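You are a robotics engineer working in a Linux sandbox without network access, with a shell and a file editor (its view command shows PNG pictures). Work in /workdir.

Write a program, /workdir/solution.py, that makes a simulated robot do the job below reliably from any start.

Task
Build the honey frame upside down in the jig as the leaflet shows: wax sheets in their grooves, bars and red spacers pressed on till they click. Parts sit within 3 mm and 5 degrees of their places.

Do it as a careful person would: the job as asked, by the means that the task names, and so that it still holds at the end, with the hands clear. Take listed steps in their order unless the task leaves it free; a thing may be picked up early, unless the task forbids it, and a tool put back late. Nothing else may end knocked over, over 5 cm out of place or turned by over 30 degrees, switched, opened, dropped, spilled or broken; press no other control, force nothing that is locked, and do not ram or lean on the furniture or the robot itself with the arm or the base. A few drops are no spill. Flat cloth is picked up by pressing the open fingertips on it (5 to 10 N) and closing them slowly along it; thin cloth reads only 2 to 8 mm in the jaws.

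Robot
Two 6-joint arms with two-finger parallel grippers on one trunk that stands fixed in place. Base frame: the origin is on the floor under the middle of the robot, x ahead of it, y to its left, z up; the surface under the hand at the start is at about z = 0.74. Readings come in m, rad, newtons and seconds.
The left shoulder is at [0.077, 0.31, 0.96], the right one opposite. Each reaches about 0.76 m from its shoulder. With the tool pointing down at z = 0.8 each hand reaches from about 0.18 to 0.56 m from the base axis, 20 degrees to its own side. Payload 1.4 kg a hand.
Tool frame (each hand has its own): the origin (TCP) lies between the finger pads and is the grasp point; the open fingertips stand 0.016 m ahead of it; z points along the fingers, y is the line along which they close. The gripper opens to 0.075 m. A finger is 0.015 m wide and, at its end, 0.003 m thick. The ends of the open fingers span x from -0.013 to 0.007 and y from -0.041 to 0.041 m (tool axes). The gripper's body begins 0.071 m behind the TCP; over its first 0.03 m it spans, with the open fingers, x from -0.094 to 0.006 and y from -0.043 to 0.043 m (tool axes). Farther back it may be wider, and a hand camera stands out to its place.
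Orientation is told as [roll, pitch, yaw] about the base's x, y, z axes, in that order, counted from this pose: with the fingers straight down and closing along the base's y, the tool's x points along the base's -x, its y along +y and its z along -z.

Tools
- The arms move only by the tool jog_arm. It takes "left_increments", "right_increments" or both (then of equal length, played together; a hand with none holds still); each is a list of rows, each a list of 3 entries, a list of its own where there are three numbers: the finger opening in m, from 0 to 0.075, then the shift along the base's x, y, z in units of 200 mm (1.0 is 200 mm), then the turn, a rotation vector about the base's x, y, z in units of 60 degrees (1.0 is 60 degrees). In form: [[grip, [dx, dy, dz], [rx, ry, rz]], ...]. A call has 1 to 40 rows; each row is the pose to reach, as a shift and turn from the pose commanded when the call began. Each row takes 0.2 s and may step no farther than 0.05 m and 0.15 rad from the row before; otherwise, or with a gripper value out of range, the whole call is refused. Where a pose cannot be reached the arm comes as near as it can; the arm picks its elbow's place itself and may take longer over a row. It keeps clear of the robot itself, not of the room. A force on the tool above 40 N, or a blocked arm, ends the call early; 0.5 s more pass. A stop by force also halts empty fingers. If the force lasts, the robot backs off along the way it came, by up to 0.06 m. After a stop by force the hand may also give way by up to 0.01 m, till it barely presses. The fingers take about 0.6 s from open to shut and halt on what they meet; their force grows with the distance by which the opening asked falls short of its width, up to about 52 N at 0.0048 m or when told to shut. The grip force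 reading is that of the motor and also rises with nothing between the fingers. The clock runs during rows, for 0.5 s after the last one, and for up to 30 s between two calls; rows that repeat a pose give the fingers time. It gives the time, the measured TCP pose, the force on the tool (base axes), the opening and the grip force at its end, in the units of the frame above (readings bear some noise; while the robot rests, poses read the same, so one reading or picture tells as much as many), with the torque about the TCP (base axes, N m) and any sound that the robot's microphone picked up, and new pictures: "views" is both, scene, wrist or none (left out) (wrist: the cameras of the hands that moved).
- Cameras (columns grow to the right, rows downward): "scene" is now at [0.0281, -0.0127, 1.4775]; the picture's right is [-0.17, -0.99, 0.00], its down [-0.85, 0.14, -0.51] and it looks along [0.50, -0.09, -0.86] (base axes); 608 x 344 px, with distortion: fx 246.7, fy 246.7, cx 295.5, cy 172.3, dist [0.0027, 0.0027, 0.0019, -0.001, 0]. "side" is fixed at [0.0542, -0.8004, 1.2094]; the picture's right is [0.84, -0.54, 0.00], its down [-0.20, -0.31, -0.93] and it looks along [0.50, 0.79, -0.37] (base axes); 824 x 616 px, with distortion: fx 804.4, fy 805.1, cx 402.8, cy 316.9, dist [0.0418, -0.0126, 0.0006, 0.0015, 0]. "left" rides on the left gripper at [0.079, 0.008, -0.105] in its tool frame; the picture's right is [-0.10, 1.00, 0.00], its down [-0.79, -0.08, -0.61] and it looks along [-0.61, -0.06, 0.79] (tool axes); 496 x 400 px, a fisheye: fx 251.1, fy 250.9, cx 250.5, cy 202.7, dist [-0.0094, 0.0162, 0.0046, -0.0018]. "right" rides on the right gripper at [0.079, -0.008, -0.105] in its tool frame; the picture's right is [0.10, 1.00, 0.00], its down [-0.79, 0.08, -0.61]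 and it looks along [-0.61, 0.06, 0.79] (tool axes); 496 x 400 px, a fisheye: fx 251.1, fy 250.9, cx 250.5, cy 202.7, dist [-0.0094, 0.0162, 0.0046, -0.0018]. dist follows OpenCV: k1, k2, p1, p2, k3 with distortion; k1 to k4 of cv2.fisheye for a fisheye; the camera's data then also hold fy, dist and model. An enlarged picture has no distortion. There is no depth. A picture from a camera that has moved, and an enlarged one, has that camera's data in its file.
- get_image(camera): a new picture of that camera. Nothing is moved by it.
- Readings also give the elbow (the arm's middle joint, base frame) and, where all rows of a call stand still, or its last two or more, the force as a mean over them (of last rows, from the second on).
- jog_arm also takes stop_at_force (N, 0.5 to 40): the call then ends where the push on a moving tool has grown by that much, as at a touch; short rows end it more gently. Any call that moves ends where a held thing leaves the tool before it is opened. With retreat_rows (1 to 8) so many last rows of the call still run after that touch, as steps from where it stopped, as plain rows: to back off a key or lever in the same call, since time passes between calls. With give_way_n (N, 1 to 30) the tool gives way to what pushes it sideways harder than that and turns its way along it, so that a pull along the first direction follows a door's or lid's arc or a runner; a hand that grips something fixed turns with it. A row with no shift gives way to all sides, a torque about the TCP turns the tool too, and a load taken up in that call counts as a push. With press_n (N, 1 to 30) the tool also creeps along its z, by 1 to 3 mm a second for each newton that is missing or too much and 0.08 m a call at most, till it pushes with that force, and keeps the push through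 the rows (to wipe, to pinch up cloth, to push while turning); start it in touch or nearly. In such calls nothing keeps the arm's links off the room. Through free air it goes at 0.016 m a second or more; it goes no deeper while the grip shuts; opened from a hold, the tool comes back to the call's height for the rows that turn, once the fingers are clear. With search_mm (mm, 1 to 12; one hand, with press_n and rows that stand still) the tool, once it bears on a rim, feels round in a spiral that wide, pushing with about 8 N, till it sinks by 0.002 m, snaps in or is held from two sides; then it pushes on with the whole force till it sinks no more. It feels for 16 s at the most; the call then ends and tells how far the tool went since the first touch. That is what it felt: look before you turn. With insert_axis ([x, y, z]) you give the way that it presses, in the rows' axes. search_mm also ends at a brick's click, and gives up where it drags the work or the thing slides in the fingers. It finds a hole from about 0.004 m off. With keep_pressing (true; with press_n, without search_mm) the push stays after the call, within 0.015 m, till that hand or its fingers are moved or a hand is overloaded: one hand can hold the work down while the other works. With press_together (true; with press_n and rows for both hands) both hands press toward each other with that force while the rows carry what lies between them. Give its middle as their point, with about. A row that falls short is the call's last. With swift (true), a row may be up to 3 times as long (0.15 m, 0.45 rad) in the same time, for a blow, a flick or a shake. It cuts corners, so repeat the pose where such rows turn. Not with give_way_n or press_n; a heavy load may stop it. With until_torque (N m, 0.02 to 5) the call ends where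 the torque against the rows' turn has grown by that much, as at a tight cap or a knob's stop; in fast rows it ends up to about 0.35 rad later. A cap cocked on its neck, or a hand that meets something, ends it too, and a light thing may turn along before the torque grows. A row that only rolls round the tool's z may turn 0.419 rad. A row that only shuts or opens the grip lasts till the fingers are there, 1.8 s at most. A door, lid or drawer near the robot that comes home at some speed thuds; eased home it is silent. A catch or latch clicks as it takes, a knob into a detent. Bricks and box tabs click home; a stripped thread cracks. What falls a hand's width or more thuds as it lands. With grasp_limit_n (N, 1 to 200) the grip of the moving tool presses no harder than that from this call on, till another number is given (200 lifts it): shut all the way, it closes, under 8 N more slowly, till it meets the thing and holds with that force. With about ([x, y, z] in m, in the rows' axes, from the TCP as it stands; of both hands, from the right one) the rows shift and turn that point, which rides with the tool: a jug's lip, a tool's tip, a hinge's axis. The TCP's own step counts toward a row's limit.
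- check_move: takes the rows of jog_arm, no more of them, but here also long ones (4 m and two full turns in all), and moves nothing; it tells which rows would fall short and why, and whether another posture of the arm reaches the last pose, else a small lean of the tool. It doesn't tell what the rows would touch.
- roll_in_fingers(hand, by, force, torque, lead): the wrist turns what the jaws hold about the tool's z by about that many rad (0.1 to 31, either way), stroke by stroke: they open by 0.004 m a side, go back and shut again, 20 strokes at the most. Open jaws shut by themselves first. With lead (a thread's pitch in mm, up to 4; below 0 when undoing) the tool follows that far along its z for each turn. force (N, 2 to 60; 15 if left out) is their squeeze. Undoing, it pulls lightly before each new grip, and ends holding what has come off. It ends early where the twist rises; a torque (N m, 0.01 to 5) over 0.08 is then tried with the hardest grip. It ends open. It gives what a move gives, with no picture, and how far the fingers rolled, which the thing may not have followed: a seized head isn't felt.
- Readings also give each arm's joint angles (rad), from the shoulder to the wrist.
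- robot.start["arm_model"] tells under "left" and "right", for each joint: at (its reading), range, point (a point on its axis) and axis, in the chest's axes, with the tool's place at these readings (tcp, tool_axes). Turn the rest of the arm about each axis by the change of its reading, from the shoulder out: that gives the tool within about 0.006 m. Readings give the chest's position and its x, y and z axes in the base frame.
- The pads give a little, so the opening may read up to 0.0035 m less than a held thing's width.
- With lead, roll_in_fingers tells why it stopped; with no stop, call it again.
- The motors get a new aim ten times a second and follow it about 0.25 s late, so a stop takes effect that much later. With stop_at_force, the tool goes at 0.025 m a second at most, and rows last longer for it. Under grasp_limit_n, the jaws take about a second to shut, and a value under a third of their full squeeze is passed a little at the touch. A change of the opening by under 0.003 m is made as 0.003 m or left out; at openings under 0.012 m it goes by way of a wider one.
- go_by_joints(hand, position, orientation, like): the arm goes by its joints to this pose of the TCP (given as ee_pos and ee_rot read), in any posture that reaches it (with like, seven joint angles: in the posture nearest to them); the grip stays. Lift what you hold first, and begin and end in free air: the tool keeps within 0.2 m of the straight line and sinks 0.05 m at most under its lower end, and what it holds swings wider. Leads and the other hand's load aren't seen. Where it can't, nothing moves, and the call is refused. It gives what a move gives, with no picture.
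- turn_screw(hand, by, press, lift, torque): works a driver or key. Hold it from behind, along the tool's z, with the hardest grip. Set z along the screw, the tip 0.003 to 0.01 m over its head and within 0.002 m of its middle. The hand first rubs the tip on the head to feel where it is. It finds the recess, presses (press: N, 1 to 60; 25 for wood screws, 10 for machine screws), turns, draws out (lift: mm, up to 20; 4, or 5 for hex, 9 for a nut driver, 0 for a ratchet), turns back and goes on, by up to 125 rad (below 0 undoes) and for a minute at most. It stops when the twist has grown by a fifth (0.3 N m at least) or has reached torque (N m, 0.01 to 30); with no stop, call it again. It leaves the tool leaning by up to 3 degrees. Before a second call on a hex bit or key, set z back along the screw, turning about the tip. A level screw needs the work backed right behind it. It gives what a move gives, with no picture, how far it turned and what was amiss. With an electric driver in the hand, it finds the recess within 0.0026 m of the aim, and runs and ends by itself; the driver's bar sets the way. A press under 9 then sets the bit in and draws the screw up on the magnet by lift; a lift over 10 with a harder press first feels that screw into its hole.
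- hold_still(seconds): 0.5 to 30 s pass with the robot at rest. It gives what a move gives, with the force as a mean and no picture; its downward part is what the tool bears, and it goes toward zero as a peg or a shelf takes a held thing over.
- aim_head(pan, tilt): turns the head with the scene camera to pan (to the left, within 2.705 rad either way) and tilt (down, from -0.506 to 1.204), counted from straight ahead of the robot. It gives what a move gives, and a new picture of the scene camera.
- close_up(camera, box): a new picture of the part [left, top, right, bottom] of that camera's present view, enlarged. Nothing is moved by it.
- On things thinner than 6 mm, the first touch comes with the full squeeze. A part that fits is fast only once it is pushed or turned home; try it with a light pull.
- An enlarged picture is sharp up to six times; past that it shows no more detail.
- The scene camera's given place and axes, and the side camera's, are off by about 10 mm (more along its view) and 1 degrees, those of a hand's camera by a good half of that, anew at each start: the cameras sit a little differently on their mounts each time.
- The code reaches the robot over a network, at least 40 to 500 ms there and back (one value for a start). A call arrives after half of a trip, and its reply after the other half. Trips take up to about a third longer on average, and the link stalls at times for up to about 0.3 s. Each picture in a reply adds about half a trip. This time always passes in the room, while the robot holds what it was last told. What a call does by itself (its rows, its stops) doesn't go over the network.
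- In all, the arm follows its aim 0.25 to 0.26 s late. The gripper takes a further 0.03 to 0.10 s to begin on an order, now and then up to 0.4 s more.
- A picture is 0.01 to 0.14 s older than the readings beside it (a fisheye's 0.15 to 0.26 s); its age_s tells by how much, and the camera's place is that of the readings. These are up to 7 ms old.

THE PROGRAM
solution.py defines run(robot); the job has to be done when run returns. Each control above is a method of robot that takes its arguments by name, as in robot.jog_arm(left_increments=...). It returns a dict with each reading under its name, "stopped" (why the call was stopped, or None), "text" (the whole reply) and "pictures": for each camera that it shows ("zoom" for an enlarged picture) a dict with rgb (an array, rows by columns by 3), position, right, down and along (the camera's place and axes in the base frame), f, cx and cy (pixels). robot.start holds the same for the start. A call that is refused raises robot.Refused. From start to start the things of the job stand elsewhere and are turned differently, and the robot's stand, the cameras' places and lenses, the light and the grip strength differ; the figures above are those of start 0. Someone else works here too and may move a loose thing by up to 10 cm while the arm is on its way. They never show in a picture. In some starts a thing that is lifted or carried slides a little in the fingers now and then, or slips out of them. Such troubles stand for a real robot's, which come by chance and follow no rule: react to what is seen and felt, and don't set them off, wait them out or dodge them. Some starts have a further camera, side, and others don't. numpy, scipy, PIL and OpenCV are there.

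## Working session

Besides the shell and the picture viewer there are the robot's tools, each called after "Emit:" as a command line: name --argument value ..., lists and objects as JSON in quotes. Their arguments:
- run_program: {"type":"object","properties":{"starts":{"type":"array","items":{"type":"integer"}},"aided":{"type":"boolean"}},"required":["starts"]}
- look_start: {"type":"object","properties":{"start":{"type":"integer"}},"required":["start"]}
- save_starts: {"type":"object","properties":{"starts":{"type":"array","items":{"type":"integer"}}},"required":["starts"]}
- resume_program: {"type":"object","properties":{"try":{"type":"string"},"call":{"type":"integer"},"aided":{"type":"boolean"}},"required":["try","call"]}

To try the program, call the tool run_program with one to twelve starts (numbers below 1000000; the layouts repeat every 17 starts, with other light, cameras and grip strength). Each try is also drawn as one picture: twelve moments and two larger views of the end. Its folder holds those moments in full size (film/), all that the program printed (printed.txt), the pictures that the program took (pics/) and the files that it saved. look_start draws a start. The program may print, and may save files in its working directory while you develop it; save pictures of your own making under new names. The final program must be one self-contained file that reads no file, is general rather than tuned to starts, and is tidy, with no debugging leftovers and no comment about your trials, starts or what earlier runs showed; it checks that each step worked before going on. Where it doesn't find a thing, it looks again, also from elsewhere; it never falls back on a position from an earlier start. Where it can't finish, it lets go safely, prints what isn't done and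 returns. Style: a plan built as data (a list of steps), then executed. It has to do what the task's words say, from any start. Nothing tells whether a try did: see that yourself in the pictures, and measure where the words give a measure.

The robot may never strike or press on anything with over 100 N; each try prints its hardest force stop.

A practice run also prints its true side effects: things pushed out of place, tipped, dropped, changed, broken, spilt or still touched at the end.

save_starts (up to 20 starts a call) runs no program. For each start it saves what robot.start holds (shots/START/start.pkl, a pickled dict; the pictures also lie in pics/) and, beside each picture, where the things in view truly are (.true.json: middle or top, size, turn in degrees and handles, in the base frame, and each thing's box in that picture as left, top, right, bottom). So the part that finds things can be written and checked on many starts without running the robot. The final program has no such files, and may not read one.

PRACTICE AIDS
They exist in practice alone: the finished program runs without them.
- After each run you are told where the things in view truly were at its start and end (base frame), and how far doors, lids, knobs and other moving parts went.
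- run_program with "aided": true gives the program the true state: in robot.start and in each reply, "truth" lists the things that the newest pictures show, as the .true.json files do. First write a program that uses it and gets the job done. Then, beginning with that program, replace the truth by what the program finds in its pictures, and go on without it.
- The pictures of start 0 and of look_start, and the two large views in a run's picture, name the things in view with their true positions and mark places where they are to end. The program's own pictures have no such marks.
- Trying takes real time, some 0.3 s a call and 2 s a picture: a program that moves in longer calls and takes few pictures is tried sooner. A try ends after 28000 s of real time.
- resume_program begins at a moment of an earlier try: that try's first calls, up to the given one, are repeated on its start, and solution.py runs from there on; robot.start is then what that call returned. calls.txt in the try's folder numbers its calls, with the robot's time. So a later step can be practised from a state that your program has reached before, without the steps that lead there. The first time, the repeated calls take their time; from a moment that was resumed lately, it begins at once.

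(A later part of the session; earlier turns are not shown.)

```bash
cd /workdir && cat src/a_head.py src/b_shapes.py src/c_vision.py
```

```text
"""Builds a divided honey frame upside down in its jig."""
import contextlib
import itertools
from dataclasses import dataclass

import cv2
import numpy as np
from scipy.sparse.csgraph import dijkstra
from scipy.spatial import ConvexHull
from scipy.spatial.distance import cdist
from scipy.spatial.transform import Rotation

MM = 1e-3
DEG = np.pi / 180
X, Y, Z = np.eye(3)
TABLE_Z = 0.74
DICE = np.random.default_rng(0)


# ---------------------------------------------------------------- poses

def vec(*values):
    return np.array(values, float)


def unit(v):
    return v / np.maximum(np.linalg.norm(v, axis=-1, keepdims=True), 1e-12)


def turn(rotvec):
    return cv2.Rodrigues(np.asarray(rotvec, float))[0]


def turn_of(R):
    return Rotation.from_matrix(R).as_rotvec()


def pose(p=(0, 0, 0), R=None):
    T = np.eye(4)
    T[:3, 3] = p
    if R is not None:
        T[:3, :3] = R
    return T


def inverse(T):
    return pose(-T[:3, :3].T @ T[:3, 3], T[:3, :3].T)


def apply(T, points):
    return np.asarray(points, float) @ T[:3, :3].T + T[:3, 3]


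def shifted(T, shift):
    return pose(shift) @ T


def screw(twist, pivot):
    """The motion that turns by twist[3:] about pivot and shifts by twist[:3]."""
    R = turn(twist[3:])
    return pose(pivot - R @ pivot + twist[:3], R)


def gap(A, B):
    """The shift and turn that lead from pose A to pose B."""
    return np.r_[B[:3, 3] - A[:3, 3], turn_of(B[:3, :3] @ A[:3, :3].T)]


def between(A, B, part):
    return screw(gap(A, B) * part, A[:3, 3]) @ A


# ---------------------------------------------------------------- shapes (mm)

# How a level face of each material looks beside the table: brightness, red over green, green over blue (see tint).
LOOKS = {"table": (0, 0, 0), "jig": (0.19, 0.82, 0.09), "wood": (0.66, 0.37, -0.15), "rack": (0.2, 0.55, -0.03),
         "wax": (0.6, 0.59, 0.39), "red": (0.1, 1.5, -0.15), "finger": (-0.25, 0.33, -0.2),
         "unknown": (np.nan,) * 3, "mask": (np.nan,) * 3}
BOTH = (-1, 1)


class Piece:
    """A convex solid."""

    def __init__(self, points, material, edges=None):
        self.points, self.material = np.array(points, float) * MM, material
        self.middle = self.points.mean(0)
        self.radius = np.linalg.norm(self.points - self.middle, axis=1).max()
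        hull = ConvexHull(self.points)
        self.planes = hull.equations[np.unique(hull.equations.round(6) + 0.0, axis=0, return_index=True)[1]]
        self.edges = edges or sorted({tuple(sorted(np.delete(corners, k)))
                                      for i, corners in enumerate(hull.simplices) for k, j in enumerate(hull.neighbors[i])
                                      if hull.equations[i, :3] @ hull.equations[j, :3] < 0.98})


class Body:
    """Pieces that move as one."""

    def __init__(self, name, pieces, T=None, compact=True):
        self.name, self.pieces = name, pieces
        self.T = np.eye(4) if T is None else T
        self.ends = np.array([p.points[list(e)] for p in pieces for e in p.edges])
        corners = np.vstack([p.points for p in pieces])
        self.bounds = corners.min(0), corners.max(0)
        self.boxes = [self.bounds] if compact else [(p.points.min(0), p.points.max(0)) for p in pieces]


def box(xs, ys, zs, material):
    return Piece(list(itertools.product(xs, ys, zs)), material)


def along_y(profile, ys, material):
    return Piece([(x, y, z) for x, z in profile for y in ys], material)


def along_x(profile, xs, material):
    return Piece([(x, y, z) for y, z in profile for x in xs], material)


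def drum(axis, radius, *ends):
    """The solid about discs that stand square to an axis (0 to 2), which hides what is behind it."""
    ring = np.insert([(np.cos(a), np.sin(a)) for a in (np.arange(8) + 0.5) * np.pi / 4], axis, 0, axis=1) * radius * 1.05
    return Piece(np.vstack([ring + end for end in ends]), "mask")


def finger(side):
    """One finger in the tool's frame with the jaws shut."""
    sections = [[(front, side * inner, z), (back, side * inner, z), (front, side * outer, z), (back, side * outer, z)]
                for z, back, front, inner, outer in FINGER_SECTIONS]
    lengthwise, tip = [(0, 4), (1, 5), (2, 6), (3, 7)], [(0, 1), (0, 2), (1, 3), (2, 3)]
    return [Piece(a + b, "finger", lengthwise + tip * (a is sections[0])) for a, b in zip(sections, sections[1:])]


FINGER_SECTIONS = np.array([(16, -4.1, 7, 0, 2.8), (0, -18.5, 7, 0.1, 5.6), (-11, -28.9, 7, 0.9, 7.6),
                            (-47, -62, 7, 3.2, 22.9), (-62, -80, 7, 4, 25)])
FINGERS = {side: finger(side) for side in BOTH}
PALM = [box((-91, 0), (-52, 52), (-91, -60), "mask"), drum(2, 32, (-44, 0, -88), (-44, 0, -198)),
        box((-92, -70), (-17, 17), (-116, -88), "mask"), drum(0, 9, (-14, 0, -127), (80, 0, -124)),
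        drum(1, 19, (86, -20, -123), (86, 20, -123))]
SHADE = np.array([(-95, -45, -100), (15, 45, -20)]) * MM    # colours cannot be foreseen so deep in the hand
LINKS = [[drum(2, 40, (0, 0, -40), (0, 0, 250))],
         [drum(1, 36, *[(x, y, z) for x, z in ((0, 0), (35, 62)) for y in (-47, 47)]),
          drum(0, 33, (60, 0, 60), (240, 0, 60)), drum(1, 33, (245, -36, 60), (245, 36, 60))],
         [drum(0, 31, (42, 0, 0), (102, 0, 0), (42, 0, 18), (102, 0, 18)), box((-25, 45), (-33, 33), (30, 60), "mask")]]

BENCH = ([box((-32, 32), (-232, 232), (0, 20), "jig")]
         + [along_y([(s * 11.4, 20), (s * 26.1, 20), (s * 26.1, 29.4), (s * 14.5, 29.4), (s * 11.4, 25)],
                    (t * 70, t * 120), "jig") for s in BOTH for t in BOTH]
         + [along_x([(t * 216.5, 20), (t * 232, 20), (t * 232, 29.4), (t * 219.6, 29.4), (t * 216.5, 25)],
                    (-22, 22), "jig") for t in BOTH]
         + [box((50, 100), (265, 405), (0, 29.8), "rack"), box((-30, 60), (-445, -265), (0, 28), "rack")]
         + [box((124, 156), (t * 90.5, t * 110), (0, 10), "rack") for t in BOTH]
         + [box((148, 156), (-90.5, 90.5), (0, 4), "rack")])
TOP_BAR = ([box((-6.2, 6.2), (-178.6, 178.6), (0, 12), "wood")]
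           + [box((-11, 11), (t * 178.6, t * 216), (0, 9.9), "wood") for t in BOTH]
           + [along_y([(s * 1.7, 0), (s * 11, 0), (s * 11, 16), (s * 3.3, 16), (s * 1.7, 13.8)],
                      (t * 4.8, t * 168.9), "wood") for s in BOTH for t in BOTH])
SIDE_BAR = ([box((-1.7, 1.7), (-1.5, 1.5), (12, 130), "wood")]
            + [along_y([(s * 8, 0), (s * 11, 0), (s * 11, 140), (s * 7, 140), (s * 5.1, 137.3), (s * 6.4, 3)],
                       (-4.5, 4.5), "wood") for s in BOTH]
            + [along_y([(s * 1.7, 12), (s * 8, 12), (s * 8, 130), (s * 5.1, 130), (s * 1.7, 122)],
                       (-4.5, 4.5), "wood") for s in BOTH])
SHEET = [along_x([(s * y, z) for s in BOTH for y, z in ((82.5, 0), (84.5, 2), (84.5, 114), (82.5, 116))],
                 (-1.1, 1.1), "wax")]
BOTTOM_BAR = [box((-4.85, 4.85), (-178, 178), (0, 9.8), "wood")]
SPACER = ([box((-18.5, 18.5), (-10, 10), (10, 14.8), "red")]
          + [along_y([(s * 13, 0), (s * 18.5, 0), (s * 18.5, 10), (s * 11.3, 10), (s * 11.3, 2.7)], (-10, 10), "red")
             for s in BOTH])


def place(x, y, z):
    return pose(vec(x, y, z) * MM)


@dataclass(eq=False)
class Kind:
    """What parts of one kind have in common. Lengths are in mm, in the part's own frame."""
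    name: str
    pieces: list
    holds: list        # where the pads may lie, the axis along which they close, and the width there
    entry: float       # how far above its seat it begins to go in
    play: float        # how well it has to be lined up for that
    newtons: float = 0   # the push that it takes to click home
    presses: tuple = ()    # where it is held to push it home
    pokes: tuple = ()      # where the shut fingertips may push it home
    lying: tuple = ((0, 0, 0),)    # the turns about x, y and z (degrees) in which it may lie on the table, the usual first

    def attitudes(self):
        return Rotation.from_euler("xyz", self.lying, degrees=True).as_matrix()


def both_ways(*values):
    return [sign * value for value in values for sign in BOTH]


TOP = Kind("top bar", TOP_BAR,
           [((0, y, 8), axis, width) for y in both_ways(25, 40, 50, 140, 150) for axis, width in ((X, 22), (Z, 16))],
           10, 1.8, lying=[(0, roll, 0) for roll in (0, 90, 180, 270)])
SIDE = Kind("side bar", SIDE_BAR, [((0, 0, z), axis, width) for z in (60, 80, 100, 115, 126) for axis, width in ((X, 22), (Y, 9))],
            16, 1.2, 18, [(0, 0, 0)], lying=[(90, roll, yaw) for roll in (0, 90) for yaw in (0, 180)])
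WAX = Kind("wax sheet", SHEET, [((0, y, z), X, 2.2) for y in range(-60, 61, 15) for z in (88, 100)], 128, 1.8,
           lying=[(0, 90, 0), (0, 270, 0)])
BOTTOM = Kind("bottom bar", BOTTOM_BAR, [((0, y, z), X, 9.7) for y in both_ways(20, 40, 60, 85, 110, 135, 154) for z in (4, 7.5)],
              10, 1.3, 23, [(0, y, 0) for y in (0, -173, 173)])
RED = Kind("spacer", SPACER, [((0, 0, 9), X, 37), ((0, 0, 12.5), X, 37), ((0, 0, 9), Y, 20), ((0, 0, 12.4), Z, 4.8)],
           10, 1.2, 22, [(0, 0, 10)], [(0, 0, 14.8)],
           lying=[(tip, 0, yaw) for tip in (0, 90, 180, 270) for yaw in (0, 60, 120)] + [(0, 90, yaw) for yaw in range(0, 360, 60)])
TWINS = [np.eye(4), pose(R=turn(Z * np.pi))]    # every part looks the same after half a turn


class Part(Body):
    def __init__(self, kind, T):
        super().__init__(kind.name, kind.pieces, T)
        self.kind = kind
        self.centre, self.size = sum(self.bounds) / 2, self.bounds[1] - self.bounds[0]
        self.radius = np.linalg.norm(self.size) / 2
        self.lost = self.seated = False
        self.snapped = self.fast = False    # whether it has clicked, and whether it stayed home when the push was over
        self.source = None    # where it was last taken up
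        self.tried = []       # each arm that has gone for it, with the tool's pose
        self.mirages = []     # poses in which it seemed to lie but was not found from near by
        low, high = self.bounds
        self.long = high[1] > 0.15
        self.spots = self.centre + np.outer((-1, 1, 0) if self.long else (0,), Y) * (high[1] - 0.03)
        steps = [np.linspace(a, b, int((b - a) / 0.012) + 2) for a, b in zip(low, high)]
        self.rim = np.array([p for k in range(3) for p in itertools.product(
            *[steps[i] if i == k else (low[i], high[i]) for i in range(3)])])
        self.feet = np.array(list(itertools.product((low[0], high[0]), (low[1], high[1]), (low[2],))))

    def loose(self, mm):
        """The doubt about its pose where it lies flat or stands in its rack, give or take some mm."""
        if self.kind is RED:
            return doubt((mm, mm, 0), (0, 0, min(3 * mm, 20)))
        along = self.T[:2, np.argmax(self.size * (np.abs(self.T[2, :3]) < 0.7))]
        return turned(pose(R=turn(Z * np.arctan2(-along[0], along[1]))), doubt((mm, 2 * mm, 3), (1, 0.5, 0.3 * mm)) if self.kind is BOTTOM
                      else doubt((mm, 2 * mm, 0.3), (0.1, 0.3, min(0.06 * mm / self.radius, mm))))

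    def balls(self, T):
        return np.c_[apply(T, self.rim), np.zeros(len(self.rim))]

    def middle(self):
        return apply(self.T, self.centre)

    def tumbled(self):
        return self.T[2, 2] < 0.7

    def nearest_twin(self, T):
        """Of the poses that look like T, the one turned most like the part is now."""
        return max((T @ twin for twin in TWINS), key=lambda U: np.trace(U[:3, :3].T @ self.T[:3, :3]))

    def off(self, T):
        """How far its middle is from where it would be at pose T, and by what angle it is turned from there."""
        T = self.nearest_twin(T)
        return np.linalg.norm(self.middle() - apply(T, self.centre)), np.linalg.norm(gap(self.T, T)[3:])

    def near(self, T, mm):
        distance, angle = self.off(T)
        return distance < mm * MM and angle < (2 + 0.7 * mm) * DEG


RACKED = ([(SIDE, place(75, y, 6)) for y in (285, 335, 385)] + [(WAX, place(x, -355, 6)) for x in (-15, 45)])


# ---------------------------------------------------------------- seeing

class View:
    """One picture with the pose of its camera."""

    def __init__(self, picture, T=None):
        self.rgb = np.asarray(picture["rgb"])[..., :3]
        self.smooth = cv2.GaussianBlur(self.rgb.astype(np.float32), (0, 0), 0.8)
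        self.size = vec(self.rgb.shape[1], self.rgb.shape[0])
        self.f = vec(picture["f"], picture.get("fy", picture["f"]))
        self.centre = vec(picture["cx"], picture["cy"]) - 0.5
        self.fisheye = picture.get("model") == "fisheye"
        self.dist = np.r_[np.asarray(picture.get("dist", ()), float), np.zeros(5)][:5]
        axes = np.array([picture[k] for k in ("right", "down", "along")], float).T
        self.told = pose(picture["position"], Rotation.from_matrix(axes).as_matrix())
        self.T = self.told.copy() if T is None else T.copy()

    def project(self, points):
        """Pixels of points in space, and whether each lies in the picture."""
        p = (np.atleast_2d(points) - self.T[:3, 3]) @ self.T[:3, :3]
        k = self.dist
        if self.fisheye:
            r = np.maximum(np.hypot(p[:, 0], p[:, 1]), 1e-9)
            angle = np.arctan2(r, p[:, 2])
            a = np.minimum(angle, 1.3) ** 2
            q = p[:, :2] * (angle * (1 + a * (k[0] + a * (k[1] + a * (k[2] + a * k[3])))) / r)[:, None]
            ok = angle < 1.0
        else:
            q = p[:, :2] / np.maximum(p[:, 2:], 1e-3)
            ok = (p[:, 2] > 1e-3) & (np.abs(q).max(1) < 2.5)
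            x, y = np.clip(q, -3, 3).T
            a = x * x + y * y
            q = q * (1 + a * (k[0] + a * (k[1] + a * k[4])))[:, None] + np.c_[
                2 * k[2] * x * y + k[3] * (a + 2 * x * x), k[2] * (a + 2 * y * y) + 2 * k[3] * x * y]
        uv = q * self.f + self.centre
        return uv, ok & (uv > 3).all(1) & (uv < self.size - 4).all(1)

    def shows(self, point):
        return np.abs(self.project(point)[0] / self.size - 0.5).max() < 0.44

    def rays(self, uv):
        """Directions in space of pixels."""
        q = ((np.atleast_2d(uv) - self.centre) / self.f).reshape(-1, 1, 2)
        if self.fisheye:
            q = cv2.fisheye.undistortPoints(q, np.eye(3), self.dist[:4])
        elif self.dist.any():
            q = cv2.undistortPoints(q, np.eye(3), self.dist)
        return unit(np.c_[q.reshape(-1, 2), np.ones(len(q))]) @ self.T[:3, :3].T

    def on_level(self, uv, z):
        """Where the rays of pixels meet the level plane at height z."""
        d = self.rays(uv)
        return self.T[:3, 3] + d * ((z - self.T[2, 3]) / np.minimum(d[:, 2], -1e-3))[:, None]

    def colours(self, uv):
        flat = uv.reshape(len(uv), -1, 2).astype(np.float32)
        found = cv2.remap(self.smooth, flat, None, cv2.INTER_LINEAR, borderMode=cv2.BORDER_REPLICATE)
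        return found.reshape(*uv.shape[:-1], 3)


def tint(rgb):
    """Log brightness and two log colour ratios; their steps do not depend on the light."""
    r, g, b = np.moveaxis(np.log(np.asarray(rgb, np.float32) + 4), -1, 0)
    return np.stack([(r + g + b) / 3, 1.8 * (r - g), 1.2 * (g - b)], -1)


MATERIALS, TINTS = list(LOOKS), np.array(list(LOOKS.values()))
UNKNOWN, MASK = MATERIALS.index("unknown"), MATERIALS.index("mask")


def cast(origin, rays, bodies):
    """Distance, material and surface normal at the first hit of each ray."""
    far = np.where(rays[:, 2] < -1e-3, (TABLE_Z - origin[2]) / np.minimum(rays[:, 2], -1e-3), 9.0)
    ground = origin + rays * far[:, None]
    bare = (far < 9) & (ground[:, 0] > 0.2) & (ground[:, 0] < 0.70) & (np.abs(ground[:, 1]) < 0.65)
    material = np.where(bare, MATERIALS.index("table"), UNKNOWN)
    normal = np.tile(Z, (len(rays), 1))
    for body in bodies:
        R = body.T[:3, :3]
        o, local = (origin - body.T[:3, 3]) @ R, rays @ R
        for piece in body.pieces:
            towards = piece.middle - o
            near = np.flatnonzero(towards @ towards - np.maximum(local @ towards, 0) ** 2 < piece.radius ** 2)
            if not len(near):
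                continue
            slope = local[near] @ piece.planes[:, :3].T
            t = -(piece.planes[:, :3] @ o + piece.planes[:, 3]) / np.where(slope == 0, 1e-12, slope)
            entries = np.where(slope < 0, t, -9)
            enter, leave = entries.max(1), np.where(slope >= 0, t, 9).min(1)
            hit = (enter < leave) & (enter > 0) & (enter < far[near])
            k = near[hit]
            far[k], material[k] = enter[hit], MATERIALS.index(piece.material)
            normal[k] = piece.planes[entries[hit].argmax(1), :3] @ R.T
    return far, material, normal


class Edges:
    """Points on the visible edges of a body in a view, with the picture's steps across each."""

    def __init__(self, view, body, bodies, spacing=5.0):
        self.view, self.body = view, body
        eye = view.T[:3, 3]
        a, b = apply(body.T, body.ends[:, 0]), apply(body.T, body.ends[:, 1])
        span = np.linalg.norm(np.cross(b - a, unit(a + b - 2 * eye)), axis=1)
        pixels = span * view.f[0] / np.maximum(np.linalg.norm((a + b) / 2 - eye, axis=1), 0.1)
        counts = np.where(pixels < 5, 0, np.clip(np.sqrt(pixels * 30) / spacing, 1, 40)).astype(int)
        self.edge = np.repeat(np.arange(len(a)), counts)
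        part = (np.arange(len(self.edge)) - np.repeat(np.cumsum(counts) - counts, counts) + 1) / (counts[self.edge] + 1)
        self.local = body.ends[self.edge, 0] + part[:, None] * np.diff(body.ends, axis=1)[self.edge, 0]
        points = apply(body.T, self.local)
        self.uv, inside = view.project(points)
        along = unit(view.project(points + unit(b - a)[self.edge] * 1e-4)[0] - self.uv)
        self.across = np.c_[-along[:, 1], along[:, 0]]
        self.keep(inside & (points[:, 2] > TABLE_Z + 1.5 * MM) & (np.linalg.norm(points - eye, axis=1) > 0.045))
        self.expected = np.zeros((len(self.uv), 3))
        if len(self.uv):
            self.foresee(bodies)

    def keep(self, which):
        for name in ("edge", "local", "uv", "across", "expected"):
            if hasattr(self, name):
                setattr(self, name, getattr(self, name)[which])

    def foresee(self, bodies):
        """Keeps the points where two different surfaces meet and works out the step between them."""
        eye, n = self.view.T[:3, 3], len(self.uv)
        uv = np.concatenate([self.uv + k * self.across for k in (-2.2, -0.2, 0.2, 2.2)])
        far, material, normal = cast(eye, self.view.rays(uv), bodies)
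        far, material, normal = far.reshape(4, n), material.reshape(4, n), normal.reshape(4, n, 3)
        distance = np.linalg.norm(apply(self.body.T, self.local) - eye, axis=1)
        seen = np.abs(far[1:3].min(0) - distance) < 1.0 * MM + distance / self.view.f[0]
        shade = TINTS[material]
        shade[..., 0] += 0.45 * (np.maximum(normal[..., 2], -0.3) - 1)
        same = material[1:] == material[:-1]
        flat = same & ((normal[1:] * normal[:-1]).sum(-1) > 0.97)
        alone = np.where(same[1], flat[0] & flat[2], same[0] & same[2])
        self.expected = shade[2] - shade[1]
        for palm in (body for body in bodies if body.name == "palm" and isinstance(self.body, Part)):
            inside = apply(inverse(palm.T) @ self.body.T, self.local)
            self.expected[((inside > SHADE[0]) & (inside < SHADE[1])).all(1)] = np.nan
        self.keep(seen & ~flat[1] & alone & (material != MASK).all(0))

    def measure(self, reach):
        """Finds the steps within reach pixels of each point and rates how well they suit it."""
        t = np.arange(-reach - 3, reach + 4, dtype=float)
        line = self.uv[:, None] + t[None, :, None] * self.across[:, None]
        along = np.c_[self.across[:, 1], -self.across[:, 0]][:, None]
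        colour = sum(self.view.colours(line + k * along) for k in (-1.5, 0, 1.5)) / 3
        steep = np.linalg.norm(colour[:, 2:] - colour[:, :-2], axis=2)
        before, here, after = steep[:, 1:-3], steep[:, 2:-2], steep[:, 3:-1]
        tints = tint(colour)
        step = tints[:, 5:-1] - tints[:, 1:-5]
        strength = np.linalg.norm(step, axis=2)
        size = np.linalg.norm(self.expected, axis=1)[:, None]
        vague = ~(size > 0.12)
        agree = (unit(step) * unit(np.nan_to_num(self.expected))[:, None]).sum(2)
        quality = np.where(vague, 0.35 * np.minimum(strength / 0.2, 1) ** 2,
                           np.clip((agree - 0.3) / 0.5, 0, 1) * np.minimum(strength / np.where(vague, 1, 0.4 * size), 1) ** 2)
        framed = ((line > 2) & (line < self.view.size - 3)).all(2)[:, 3:-3]
        quality *= (here >= before) & (here > after) & (here > 3) & framed
        offset = t[3:-3] + 0.5 * (after - before) / np.maximum(2 * here - before - after, 1e-6)
        best = np.argsort(-quality, axis=1)[:, :3 + reach // 6]
        self.quality, self.offset = (np.take_along_axis(v, best, 1) for v in (quality, offset))
        self.worth = np.where(vague[:, 0], 0.35, 1.0)
        self.share = 1 / np.sqrt(np.maximum(np.bincount(self.edge)[self.edge] / 3, 1))

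    def slide(self):
        """How far each point has moved across its edge since it was measured."""
        return ((self.view.project(apply(self.body.T, self.local))[0] - self.uv) * self.across).sum(1)

    def slopes(self, freedoms):
        """Pixels across the edge for a unit of each freedom."""
        points = apply(self.body.T, self.local)
        uv = self.view.project(points)[0]
        g = np.stack([((self.view.project(points + e * 1e-5)[0] - uv) * self.across).sum(1) for e in np.eye(3)], 1) * 1e5
        return np.hstack([((self.body in f.movers) - (self.view in f.movers))
                          * np.c_[g, np.cross(points - f.pivot, g)] @ f.basis for f in freedoms])

    def matches(self, width):
        return self.quality * np.exp(-0.5 * ((self.slide()[:, None] - self.offset) / width) ** 2)


class Freedom:
    """A way in which views and bodies may be off together; basis holds one twist per unit of doubt."""

    def __init__(self, movers, pivot, *doubts):
        self.movers, self.pivot = list(movers), np.array(pivot, float)
        axes, sizes, _ = np.linalg.svd(np.hstack([np.diag(d) if np.ndim(d) == 1 else d for d in doubts]), full_matrices=False)
        self.basis = (axes * sizes)[:, sizes > 1e-9]
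        self.used = np.zeros(self.basis.shape[1])
        self.spread, self.motion = self.basis @ self.basis.T, np.eye(4)

    def move(self, step):
        motion = screw(self.basis @ step, self.pivot)
        self.used, self.motion = self.used + step, motion @ self.motion
        for mover in self.movers:
            mover.T = motion @ mover.T

    def undo(self):
        back, self.used, self.motion = inverse(self.motion), 0 * self.used, np.eye(4)
        for mover in self.movers:
            mover.T = back @ mover.T


def doubt(mm, degrees):
    return np.r_[np.broadcast_to(mm, 3) * MM, np.broadcast_to(degrees, 3) * DEG]


def turned(T, sizes):
    """A doubt that is given along the axes of T."""
    return np.kron(np.eye(2), T[:3, :3]) * sizes


def move_all(freedoms, step):
    for f, part in zip(freedoms, np.split(step, np.cumsum([len(f.used) for f in freedoms]))):
        f.move(part)


def search(groups, freedoms, reach):
    """Tries many poses at once and moves to the one at which most edges match."""
    J = np.vstack([g.slopes(freedoms) for g in groups]).astype(np.float32)
    used = np.concatenate([f.used for f in freedoms])
    weight = np.concatenate([g.share for g in groups]).astype(np.float32)
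    t = np.arange(-reach - 1, reach + 2)
    rows = np.arange(len(J)) * len(t)
    centres, spread = np.zeros((1, len(used))), np.eye(len(used))
    for width in (reach / 6, reach / 9, reach / 14, reach / 22, reach / 35, 1.0):
        width = max(width, 1.0)
        table = np.vstack([(g.quality[..., None] * np.exp(-0.5 * ((t - g.offset[..., None]) / width) ** 2)).max(1)
                           for g in groups]).astype(np.float32)
        table[:, [0, -1]] = 0
        trials = centres[DICE.integers(len(centres), size=2500)] + DICE.normal(size=(2500, len(used))) @ spread
        trials = np.vstack([centres, trials])
        at = np.clip(np.rint(trials.astype(np.float32) @ J.T).astype(np.int32) + reach + 1, 0, len(t) - 1)
        score = table.ravel()[at + rows] @ weight - 0.004 * weight.sum() * ((trials + used) ** 2).sum(1)
        centres = trials[np.argsort(-score)[:25]]
        stiffness = np.eye(len(used)) * 4 + J.T @ J / (len(J) * (0.45 * width) ** 2)
        spread = np.linalg.cholesky(np.linalg.inv(stiffness)).T
    move_all(freedoms, centres[0])


def settle(groups, freedoms, widths):
    """Least squares on the nearest suitable steps."""
    for width in widths:
        H = np.eye(sum(len(f.used) for f in freedoms))
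        pull = -np.concatenate([f.used for f in freedoms])
        for g in groups:
            J, match = g.slopes(freedoms), g.matches(width)
            match = match / (match.sum(1, keepdims=True) + 0.15)
            weight = g.share * g.worth / (0.6 * width) ** 2
            H += J.T @ (J * (weight * match.sum(1))[:, None])
            pull += J.T @ (weight * (match * (g.offset - g.slide()[:, None])).sum(1))
        move_all(freedoms, np.linalg.solve(H, pull))
    cover, k = np.linalg.inv(H), 0
    for f in freedoms:
        n = len(f.used)
        f.spread = f.basis @ cover[k:k + n, k:k + n] @ f.basis.T
        k += n


def edge_groups(views, targets, bodies, spacing=5.0):
    groups = (Edges(v, b, bodies, spacing) for v in views for b in targets)
    return [g for g in groups if len(g.uv)]


def fit(views, targets, bodies, freedoms, wide=True):
    """Moves the freedoms till the targets' edges lie on the pictures' edges; gives the matches."""
    if wide:
        groups = edge_groups(views, targets, bodies, 7.0)
        if groups:
            swing = np.concatenate([np.linalg.norm(g.slopes(freedoms), axis=1) for g in groups])
            reach = int(np.clip(2.5 * np.percentile(swing, 85), 8, 110))
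            for g in groups:
                g.measure(reach)
            search(groups, freedoms, reach)
            settle(groups, freedoms, (3.0, 2.0, 1.5) if reach > 25 else (1.5,))
    for widths in ((2.2, 1.6, 1.2), (1.2, 0.9, 0.8)):
        groups = edge_groups(views, targets, bodies)
        for g in groups:
            g.measure(7)
        settle(groups, freedoms, widths)
    return groups


def evidence(groups):
    """Roughly the log odds that the pictures show what is foreseen."""
    return sum(g.share @ (1.8 * g.matches(1.2).max(1) - 0.8 * g.worth) for g in groups)


def matched(groups):
    """The share of the foreseen edge points that were found."""
    return sum(g.matches(1.2).max(1).sum() for g in groups) / (sum(g.worth.sum() for g in groups) + 4)


def agreement(groups, body):
    """How well a body was found; the way in which it might most easily lie shifted counts most."""
    groups = [g for g in groups if g.body is body]
    if not groups:
        return 0.0
    found, worth = np.concatenate([g.matches(1.2).max(1) for g in groups]), np.concatenate([g.worth for g in groups])
    shifts = [Freedom([body], body.T[:3, 3], axis) for axis in np.hsplit(turned(body.T, doubt(1, 0))[:, :3], 3)]
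    facing = unit(np.vstack([g.slopes(shifts) for g in groups])) ** 2
    overall = matched(groups)
    return min(overall, ((found @ facing + 3 * overall) / (worth @ facing + 3)).min())
```

```bash
cd /workdir && cat src/d_kin.py src/e_room.py src/f_arm.py
```

```text
# ---------------------------------------------------------------- the arms' geometry

DOWN = np.diag([-1.0, 1.0, -1.0])
UPPER_ARM, FOREARM, WRIST_LINK, WRIST_TO_TCP = 0.264, vec(0.245, 0, 0.06), 0.074, vec(0.044, 0, 0.166)
LIMITS = np.array([(-2.5, 2.5), (-1.53, 2.05), (-1.53, 1.48), (-3.1, -0.04), (-1.53, 1.53), (-2.05, 2.05)])
STIFFNESS = vec(80, 80, 80, 11, 11, 11)    # N m / rad
LEAD = 0.115                               # the farthest that the tool may aim ahead of where it is
STRAIGHT = -np.arctan2(FOREARM[0], FOREARM[2])


def chain(side, q):
    """The tool's pose at joint angles q, with a point on each joint's axis and that axis."""
    hub = vec(0.06, 0.3 * side, 0.96)
    R1 = turn(Z * q[0])
    R2, R3, R4 = (R1 @ turn(Y * angle) for angle in np.cumsum(q[1:4]))
    R5 = R4 @ turn(X * q[4])
    R = R5 @ turn(Z * q[5]) @ DOWN
    shoulder = hub + R1[:, 0] * 0.02
    elbow = shoulder + R2[:, 2] * UPPER_ARM
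    knuckle = elbow + R3 @ FOREARM
    wrist = knuckle - R4[:, 2] * WRIST_LINK
    return (pose(wrist + R @ WRIST_TO_TCP, R), np.array([hub, shoulder, elbow, knuckle, wrist, wrist]),
            np.array([Z, R1[:, 1], R1[:, 1], R1[:, 1], R4[:, 0], R5[:, 2]]))


def link_poses(side, q):
    """The poses of the upper arm, the forearm and the wrist."""
    _, shoulder, elbow, _, wrist, _ = chain(side, q)[1]
    return [pose(p, turn(Z * q[0]) @ turn(Y * angle)) for p, angle in zip((shoulder, elbow, wrist), np.cumsum(q[1:4]))]


def jacobian(side, q, point=None):
    T, points, axes = chain(side, q)
    return np.c_[np.cross(axes, (T[:3, 3] if point is None else point) - points), axes].T


def softness(side, q, point):
    """How far (m) the tool has to aim beyond a point for each newton with which it is to push down there."""
    J = jacobian(side, q, point)[:3]
    return np.linalg.norm(jacobian(side, q)[:3] @ (J[2] / STIFFNESS))


def joints_for(side, T):
    """Joint angles for tool poses; out of reach the arm is straight."""
    R = T[..., :3, :3]
    x, y, z = np.moveaxis(T[..., :3, 3] - R @ WRIST_TO_TCP - vec(0.06, 0.3 * side, 0.96), -1, 0)
    swing = np.arctan2(y, x)
    R, c, s = R @ DOWN, np.cos(swing)[..., None], np.sin(swing)[..., None]
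    radial, lateral = c * R[..., 0, :] + s * R[..., 1, :], c * R[..., 1, :] - s * R[..., 0, :]
    pitch = np.arctan2(radial[..., 2], R[..., 2, 2])
    out = np.hypot(x, y) - 0.02 + WRIST_LINK * np.sin(pitch)
    up = z + WRIST_LINK * np.cos(pitch)
    fore = np.linalg.norm(FOREARM)
    cosine = (out ** 2 + up ** 2 - UPPER_ARM ** 2 - fore ** 2) / (2 * UPPER_ARM * fore)
    bend = np.arccos(np.clip(cosine, -1, 1))
    lift = np.arctan2(out, up) - np.arctan2(fore * np.sin(bend), UPPER_ARM + fore * np.cos(bend))
    elbow = STRAIGHT + bend
    return np.stack([swing, lift, elbow, pitch - lift - elbow, np.arcsin(np.clip(-lateral[..., 2], -1, 1)),
                     np.arctan2(lateral[..., 0], lateral[..., 1])], -1)


def slack(q):
    """How far (rad) the tightest joint stays from its end; 0.05 m of reach to spare counts like 0.2 rad."""
    bend = q[..., 2] - STRAIGHT
    return np.min([np.minimum(q - LIMITS[:, 0], LIMITS[:, 1] - q).min(-1), 2.012 - 2 * np.cos(bend / 2), bend - 0.1], 0)


# ---------------------------------------------------------------- keeping clear

def finger_points():
    """Points on the faces of the finger on the tool's +y side."""
    points = []
    for z in (16, 11, 5, -2, -11, -20, -29, -38, -47, -55, -62):
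        back, front, inner, outer = (np.interp(-z, -FINGER_SECTIONS[:, 0], column) for column in FINGER_SECTIONS.T[1:])
        points += [(x, y, z) for x in np.linspace(back, front, int((front - back) / 10) + 2) for y in (inner, outer)]
    return np.array(points) * MM


FINGER_POINTS = finger_points()
HAND_BALLS = np.array([(x, y, -80, 17) for x in (-80, -62, -44, -26, -8) for y in (-32, -11, 11, 32)]
                      + [(-44, 0, z, 39) for z in (-115, -140, -165)]
                      + [(x, 0, -120, 10) for x in (0, 12, 24, 36, 48, 60)]
                      + [(88 + x, y, -117 + z, 11) for x, z in ((1.4, 9.8), (9.8, -1.4), (-1.4, -9.8), (-9.8, 1.4))
                         for y in (-16, 0, 16)]) * MM


def hand_balls(T, opening, grace=0.0):
    """The hand as rows of x, y, z and radius; grace lifts the fingers, which may be close to what is under them."""
    finger = FINGER_POINTS + Y * opening / 2
    fingers = apply(T, np.vstack([finger, finger * (1, -1, 1)])) + Z * grace
    return np.vstack([np.c_[fingers, np.zeros(len(fingers))], np.c_[apply(T, HAND_BALLS[:, :3]), HAND_BALLS[:, 3]]])


LINK_BALLS = [np.array(balls) * MM for balls in (
    [(0, 0, z, r) for z, r in ((0, 60), (66, 55), (132, 55), (198, 55), (264, 65))],
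    [(25, 0, 50, 60), (70, 0, 60, 50), (115, 0, 60, 46), (160, 0, 60, 45), (205, 0, 60, 44), (245, 0, 60, 42)],
    [(0, 0, 0, 42), (0, 0, 37, 40), (60, 0, 0, 38), (79, 0, 0, 38), (55, 0, 22, 36), (79, 0, 20, 36)])]


def link_balls(poses):
    """The links as balls; the first five are the upper arm."""
    return np.vstack([np.c_[apply(T, balls[:, :3]), balls[:, 3]] for T, balls in zip(poses, LINK_BALLS)])


def apart(a, b):
    return (cdist(a[:, :3], b[:, :3]) - a[:, 3:] - b[:, 3]).min()


class Room:
    """Boxes and balls to keep clear of, above the table."""

    def __init__(self, bodies, balls=None):
        boxes = [(body.T, low, high) for body in bodies for low, high in body.boxes]
        self.axes = np.array([T[:3, :3] for T, _, _ in boxes])
        self.middles = np.array([apply(T, (low + high) / 2) for T, low, high in boxes])
        self.halves = np.array([(high - low) / 2 for _, low, high in boxes])
        self.balls = balls

    def distances(self, points, which=slice(None)):
        out = np.abs((points[None] - self.middles[which, None]) @ self.axes[which]) - self.halves[which, None]
        return np.sqrt((np.maximum(out, 0) ** 2).sum(2)) + np.minimum(out.max(2), 0)

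    def clearance(self, balls, enough=0.04, floor=TABLE_Z):
        """The least distance of the balls from anything, up to enough."""
        points, radii = balls[:, :3], balls[:, 3]
        least = min(enough, (points[:, 2] - radii).min() - floor)
        middle = (points.min(0) + points.max(0)) / 2
        reach = (np.linalg.norm(points - middle, axis=1) + radii).max() + enough
        near = np.flatnonzero(self.distances(middle[None])[:, 0] < reach)
        if len(near):
            least = min(least, (self.distances(points, near) - radii).min())
        if self.balls is not None:
            near = self.balls[np.linalg.norm(self.balls[:, :3] - middle, axis=1) - self.balls[:, 3] < reach]
            if len(near):
                least = min(least, apart(balls, near))
        return least


# ---------------------------------------------------------------- cameras and arms

class Trouble(Exception):
    """Something did not go as planned."""


class Blocked(Trouble):
    """A move was ended early."""


def heard(reply, *sounds):
    """How often these sounds were heard in a call."""
    return sum(line.count(sound) for line in reply["text"].splitlines() if line.startswith("heard") for sound in sounds)


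class Sighted:
    """A camera whose true pose follows from errors that are learnt from its pictures."""

    def __init__(self, robot, name, sizes):
        self.robot, self.name = robot, name
        self.errors, self.cover = np.zeros(len(sizes)), np.diag(sizes ** 2)
        self.whole = View(robot.start["pictures"][name])
        self.lens = np.eye(4)

    def mount(self, errors):
        raise NotImplementedError

    def carried(self):
        return []

    def eye(self):
        return self.mount(self.errors) @ self.lens

    def close_up(self, spot, span):
        """An enlarged picture of all within span of spot, or None if spot is out of view."""
        self.whole.T = self.eye()
        (uv,), (inside,) = self.whole.project(spot)
        if not inside:
            return None
        half = np.clip(span / np.linalg.norm(spot - self.whole.T[:3, 3]) * self.whole.f[0], 30, 170)
        uv = np.clip(uv, half, self.whole.size - half)
        return self.enlarged(np.r_[uv - half, uv + half])

    def enlarged(self, frame):
        reply = self.robot.close_up(camera=self.name, box=[round(float(v), 1) for v in frame])
        return View(reply["pictures"]["zoom"], self.eye())

    def slopes(self):
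        T = self.mount(self.errors)
        return np.array([gap(T, self.mount(self.errors + e)) for e in np.eye(len(self.errors)) * 1e-5]).T * 1e5

    def freedom(self, views, mm=0.3):
        """How the camera may be off, if it has strayed by some mm since it was last fitted."""
        B, cover = self.slopes(), self.cover.copy()
        cover[-6:, -6:] += np.diag(doubt(mm, 0.14 * mm) ** 2)
        freedom = Freedom(views + self.carried(), self.mount(self.errors)[:3, 3], np.linalg.cholesky(B @ cover @ B.T))
        freedom.cover = cover
        return freedom

    def learn(self, freedom):
        """Takes over the pose that a fit has found."""
        B, before = self.slopes(), freedom.basis @ freedom.basis.T
        gain = freedom.cover @ B.T @ np.linalg.inv(before)
        found = freedom.motion @ self.mount(self.errors)
        for _ in range(3):
            self.errors = self.errors + gain @ gap(self.mount(self.errors), found)
        self.cover = freedom.cover - 0.97 * gain @ (before - freedom.spread) @ gain.T


class Head(Sighted):
    def __init__(self, robot):
        super().__init__(robot, "scene", doubt(11, 1.1))

    def aim(self, pan, tilt):
        reply = self.robot.aim_head(pan=pan, tilt=tilt)
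        self.whole = View(reply["pictures"]["scene"])
        return reply

    def mount(self, errors):
        return self.whole.told @ screw(errors, np.zeros(3))


ARM_ERRORS = np.r_[vec(1, 1, 1, 3.2, 2.2, 3.5) * DEG,         # of the joints' zeros
                   doubt((16, 12, 2), (0.2, 0.2, 1.2)),       # of the shoulder's place beside the jig
                   doubt(1, 0.4),                             # of the gripper on the wrist
                   doubt(1.5, 0.25)]                          # of the present posture alone
FRICTION = vec(3.5, 14, 6, 4, 6.5, 6) * 1e-3
TREMOR = vec(11, 26, 17, 16, 16, 16) * 1e-3
WIDE_OPEN = 0.075
PAD = 0.01    # how far ahead of the tool's origin a part is gripped


class Arm(Sighted):
    """One arm. Joint angles are meant as the motors read them, poses as they truly are."""

    def __init__(self, robot, name, side):
        super().__init__(robot, name, ARM_ERRORS)
        self.side = side
        self.fingers = {k: Body("finger", FINGERS[k]) for k in BOTH}
        self.palm = Body("palm", PALM)
        self.links = [Body("link", pieces) for pieces in LINKS]
        self.held, self.clasp, self.clicks, self.leaning = None, 0.0, 0, False
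        self.grip = self.first_grip = None    # the held part's pose in the tool's frame, now and as it was taken up
        self.q = self.aim = joints_for(side, self.told(robot.start))
        self.strain, self.sag = np.zeros(6), np.zeros(6)    # how far the aim leads the joints, to push and against their weight
        self.lens = inverse(self.told(robot.start)) @ self.whole.told
        self.read(robot.start)
        self.opening = min(self.width, WIDE_OPEN)

    def told(self, reply):
        turned = Rotation.from_euler("xyz", reply[self.name + "_ee_rot"]).as_matrix()
        return pose(reply[self.name + "_ee_pos"], turned @ DOWN)

    def read(self, reply):
        q = joints_for(self.side, self.told(reply))
        kept = np.r_[np.ones(18), np.full(6, np.exp(-np.linalg.norm(q - self.q) / 0.8))]
        self.errors = self.errors * kept
        self.cover = self.cover * np.outer(kept, kept) + np.diag((1 - kept ** 2) * ARM_ERRORS ** 2)
        self.reply, self.q, self.width = reply, q, reply[self.name + "_gripper_width"]
        self.clicks += heard(reply, "snap", "click") - heard(reply, "pop")
        self.arrange()

    def tool(self, q, errors=None):
        errors = self.errors if errors is None else errors
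        shoulder, wrist = self.ends(errors)
        return shoulder @ chain(self.side, q + errors[:6])[0] @ wrist

    def ends(self, errors):
        return screw(errors[6:12], vec(0.06, 0.3 * self.side, 0.96)), screw(errors[12:18] + errors[18:], np.zeros(3))

    def joints(self, T):
        shoulder, wrist = self.ends(self.errors)
        return joints_for(self.side, inverse(shoulder) @ T @ inverse(wrist)) - self.errors[:6]

    def slack(self, T):
        """How far the joints stay from their ends at tool poses, both as they read and as they truly are."""
        return np.minimum(slack(self.joints(T)), slack(joints_for(self.side, T)))

    def placed_links(self, q):
        return self.ends(self.errors)[0] @ link_poses(self.side, q + self.errors[:6])

    def mount(self, errors):
        return self.tool(self.q, errors)

    def carried(self):
        return [*self.fingers.values(), self.palm] + [self.held] * (self.held is not None)

    def learn(self, freedom):
        super().learn(freedom)
        if self.held:
            self.grip = inverse(self.tool(self.q)) @ self.held.T
        self.arrange()

    def arrange(self):
        """Puts the models of the hand, the links and what is held where the arm now is."""
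        self.T = self.palm.T = self.tool(self.q)
        for k, finger in self.fingers.items():
            finger.T = self.T @ pose(Y * k * self.width / 2)
        for link, T in zip(self.links, self.placed_links(self.q)):
            link.T = T
        if self.held:
            self.held.T = self.T @ self.grip

    def clearance(self, room, q, opening=None, laden=False, enough=0.04, grace=0.0):
        """How far the arm stays from the room and from its own shoulder; if laden, with what it holds."""
        T, links = self.tool(q), link_balls(self.placed_links(q))
        hand = hand_balls(T, max(self.width, self.opening) if opening is None else opening, grace)
        least = min(room.clearance(hand, enough), room.clearance(links[4:], enough), apart(hand, links[:5]))
        if laden and self.held:
            load = self.held.balls(T @ self.grip)
            least = min(least, room.clearance(load, enough), apart(load, links))
        return least

    def bulk(self, q):
        return np.vstack([hand_balls(self.tool(q), self.width), link_balls(self.placed_links(q))])

    def holding(self):
        return self.opening == 0 and self.width > max(0.5 * MM, self.clasp - 6 * MM)

    def purchase(self):
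        """How deep the fingertips reach into the outline of what they hold."""
        points, (low, high) = apply(inverse(self.grip), FINGER_POINTS * (1, 0, 1)), self.held.bounds
        return np.minimum(points - low, high - points)[:, np.abs(self.grip[1, :3]) < 0.7].min(1).max()

    def miss(self, T, height=0.3):
        """How far the hand, or the foot of what it holds, is from where it would be at pose T; height counts less."""
        points = apply(self.grip, self.held.feet) if self.held else np.zeros((1, 3))
        return np.linalg.norm((apply(self.T, points) - apply(T, points)) * (1, 1, height), axis=1).max()

    def send(self, aims, **options):
        """Plays joint aims, one a row."""
        aims = list(np.clip(aims, *LIMITS.T))
        while aims:
            start, aim, rows, last = chain(self.side, self.aim)[0], self.aim, [], np.zeros(6)
            while aims and len(rows) < 40 and np.linalg.norm(last[3:]) < 2:
                step = gap(start, chain(self.side, aims[0])[0])
                if np.linalg.norm((step - last)[:3]) > 0.048 or np.linalg.norm((step - last)[3:]) > 0.145:
                    aims.insert(0, (aim + aims[0]) / 2)
                    continue
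                rows.append([float(self.opening), (step[:3] / 0.2).tolist(), (step[3:] / (60 * DEG)).tolist()])
                aim, last = aims.pop(0), step
            reply = self.robot.jog_arm(**{self.name + "_increments": rows}, **options)
            self.aim = aim
            self.read(reply)
            if reply["stopped"] or "out of reach" in reply["text"]:
                self.aim_here()
                raise Blocked(f"the {self.name} arm was stopped: {reply['stopped'] or 'out of reach'}")
            leant, self.leaning = self.leaning, "leant on" in reply["text"]
            if self.leaning and not leant:
                raise Blocked(f"the {self.name} arm has met something")

    def aim_here(self):
        """Has the motors aim at where the arm is, so that their aim is known."""
        self.aim, self.strain, self.sag = self.q, np.zeros(6), np.zeros(6)
        position, orientation, like = (list(self.reply[self.name + key]) for key in ("_ee_pos", "_ee_rot", "_joint angles"))
        with contextlib.suppress(self.robot.Refused):
            self.read(self.robot.go_by_joints(hand=self.name, position=position, orientation=orientation, like=like))

    def set_opening(self, opening, **options):
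        self.opening = opening
        self.send([self.aim] * 3, **options)

    def travel(self, postures):
        """Goes through free air by way of the postures, and halts for a moment in each."""
        aims, start, self.strain, self.sag = [], self.aim, np.zeros(6), 0.6 * self.sag
        for end in postures:
            count = int(np.linalg.norm((end - start) * (1.6, 1.6, 1.3, 1, 1, 1)) / (0.07 if self.held else 0.1)) + 2
            lead = self.sag + FRICTION * np.tanh((end - start) / 0.03)
            aims += [start + (end - start) * (0.5 - 0.5 * np.cos(np.pi * min(k / count, 1))) + lead for k in range(1, count + 2)]
            start = end
        self.send(aims)

    def steady(self, T, tolerance=1.2 * MM, tries=3, height=0.3):
        """Comes to rest at a near pose; a fading tremor frees the joints from their friction."""
        q, self.strain = self.joints(T), np.zeros(6)
        for _ in range(tries):
            self.send([q + self.sag + TREMOR * (-1) ** k * max(1 - k / 14, 0) for k in range(15)])
            self.sag = np.clip(self.sag + 0.6 * (q - self.q), -TREMOR, TREMOR)
            if self.miss(T, height) < tolerance:
                break
        if self.miss(T, height) > tolerance + 2.5 * MM:
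            self.aim_here()

    def withdraw(self, shift):
        """Moves straight off by at least that shift; where the arm falls short, it aims farther."""
        goal = aim = shifted(self.T, shift)
        for _ in range(3):
            self.slide(aim, 0.025, tremor=0.6, linger=3, anyhow=True)
            aim = shifted(aim, (goal - self.T)[:3, 3])
            if (goal - self.T)[:3, 3] @ unit(shift) < 5 * MM or self.slack(aim) < 0:
                break

    def might(self, q, point):
        """The hardest that the arm can push down at a point in posture q."""
        return LEAD / softness(self.side, q + self.errors[:6], point)

    def slide(self, T, speed=0.02, tremor=0.0, force=(0, 0, 0), point=None, linger=2, anyhow=False):
        """Goes in a straight line and adds a force at point, which the soft joints make by aiming beyond it."""
        way = gap(self.T, T)
        count = int(max(np.linalg.norm(way[:3]), 0.15 * np.linalg.norm(way[3:])) / (0.2 * speed)) + 2
        poses = np.array([between(self.T, T, k / count) for k in range(count + 1)])
        path, slacks = self.joints(poses), self.slack(poses)
        if slacks.min() < min(slacks[0], 0) - 0.03 and not anyhow:
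            raise Trouble(f"the {self.name} arm cannot go straight there")
        before, self.strain = self.strain, jacobian(self.side, path[-1] + self.errors[:6], point)[:3].T @ force / STIFFNESS
        linger += int(np.abs(self.strain - before).max() / 0.03)
        drag = FRICTION * np.tanh(np.diff(path, axis=0) * count / 0.008) * (1 - 0.5 * min(tremor, 1))
        aims = np.pad(path[1:] + drag + self.sag, ((0, linger), (0, 0)), mode="edge")
        left = np.arange(len(aims))[::-1, None]
        aims += self.strain + (before - self.strain) * np.maximum(left - 2, 0) / max(len(aims) - 2, 1)
        self.send(aims + tremor * TREMOR * (-1) ** left * np.minimum(left / 3, 1))
```

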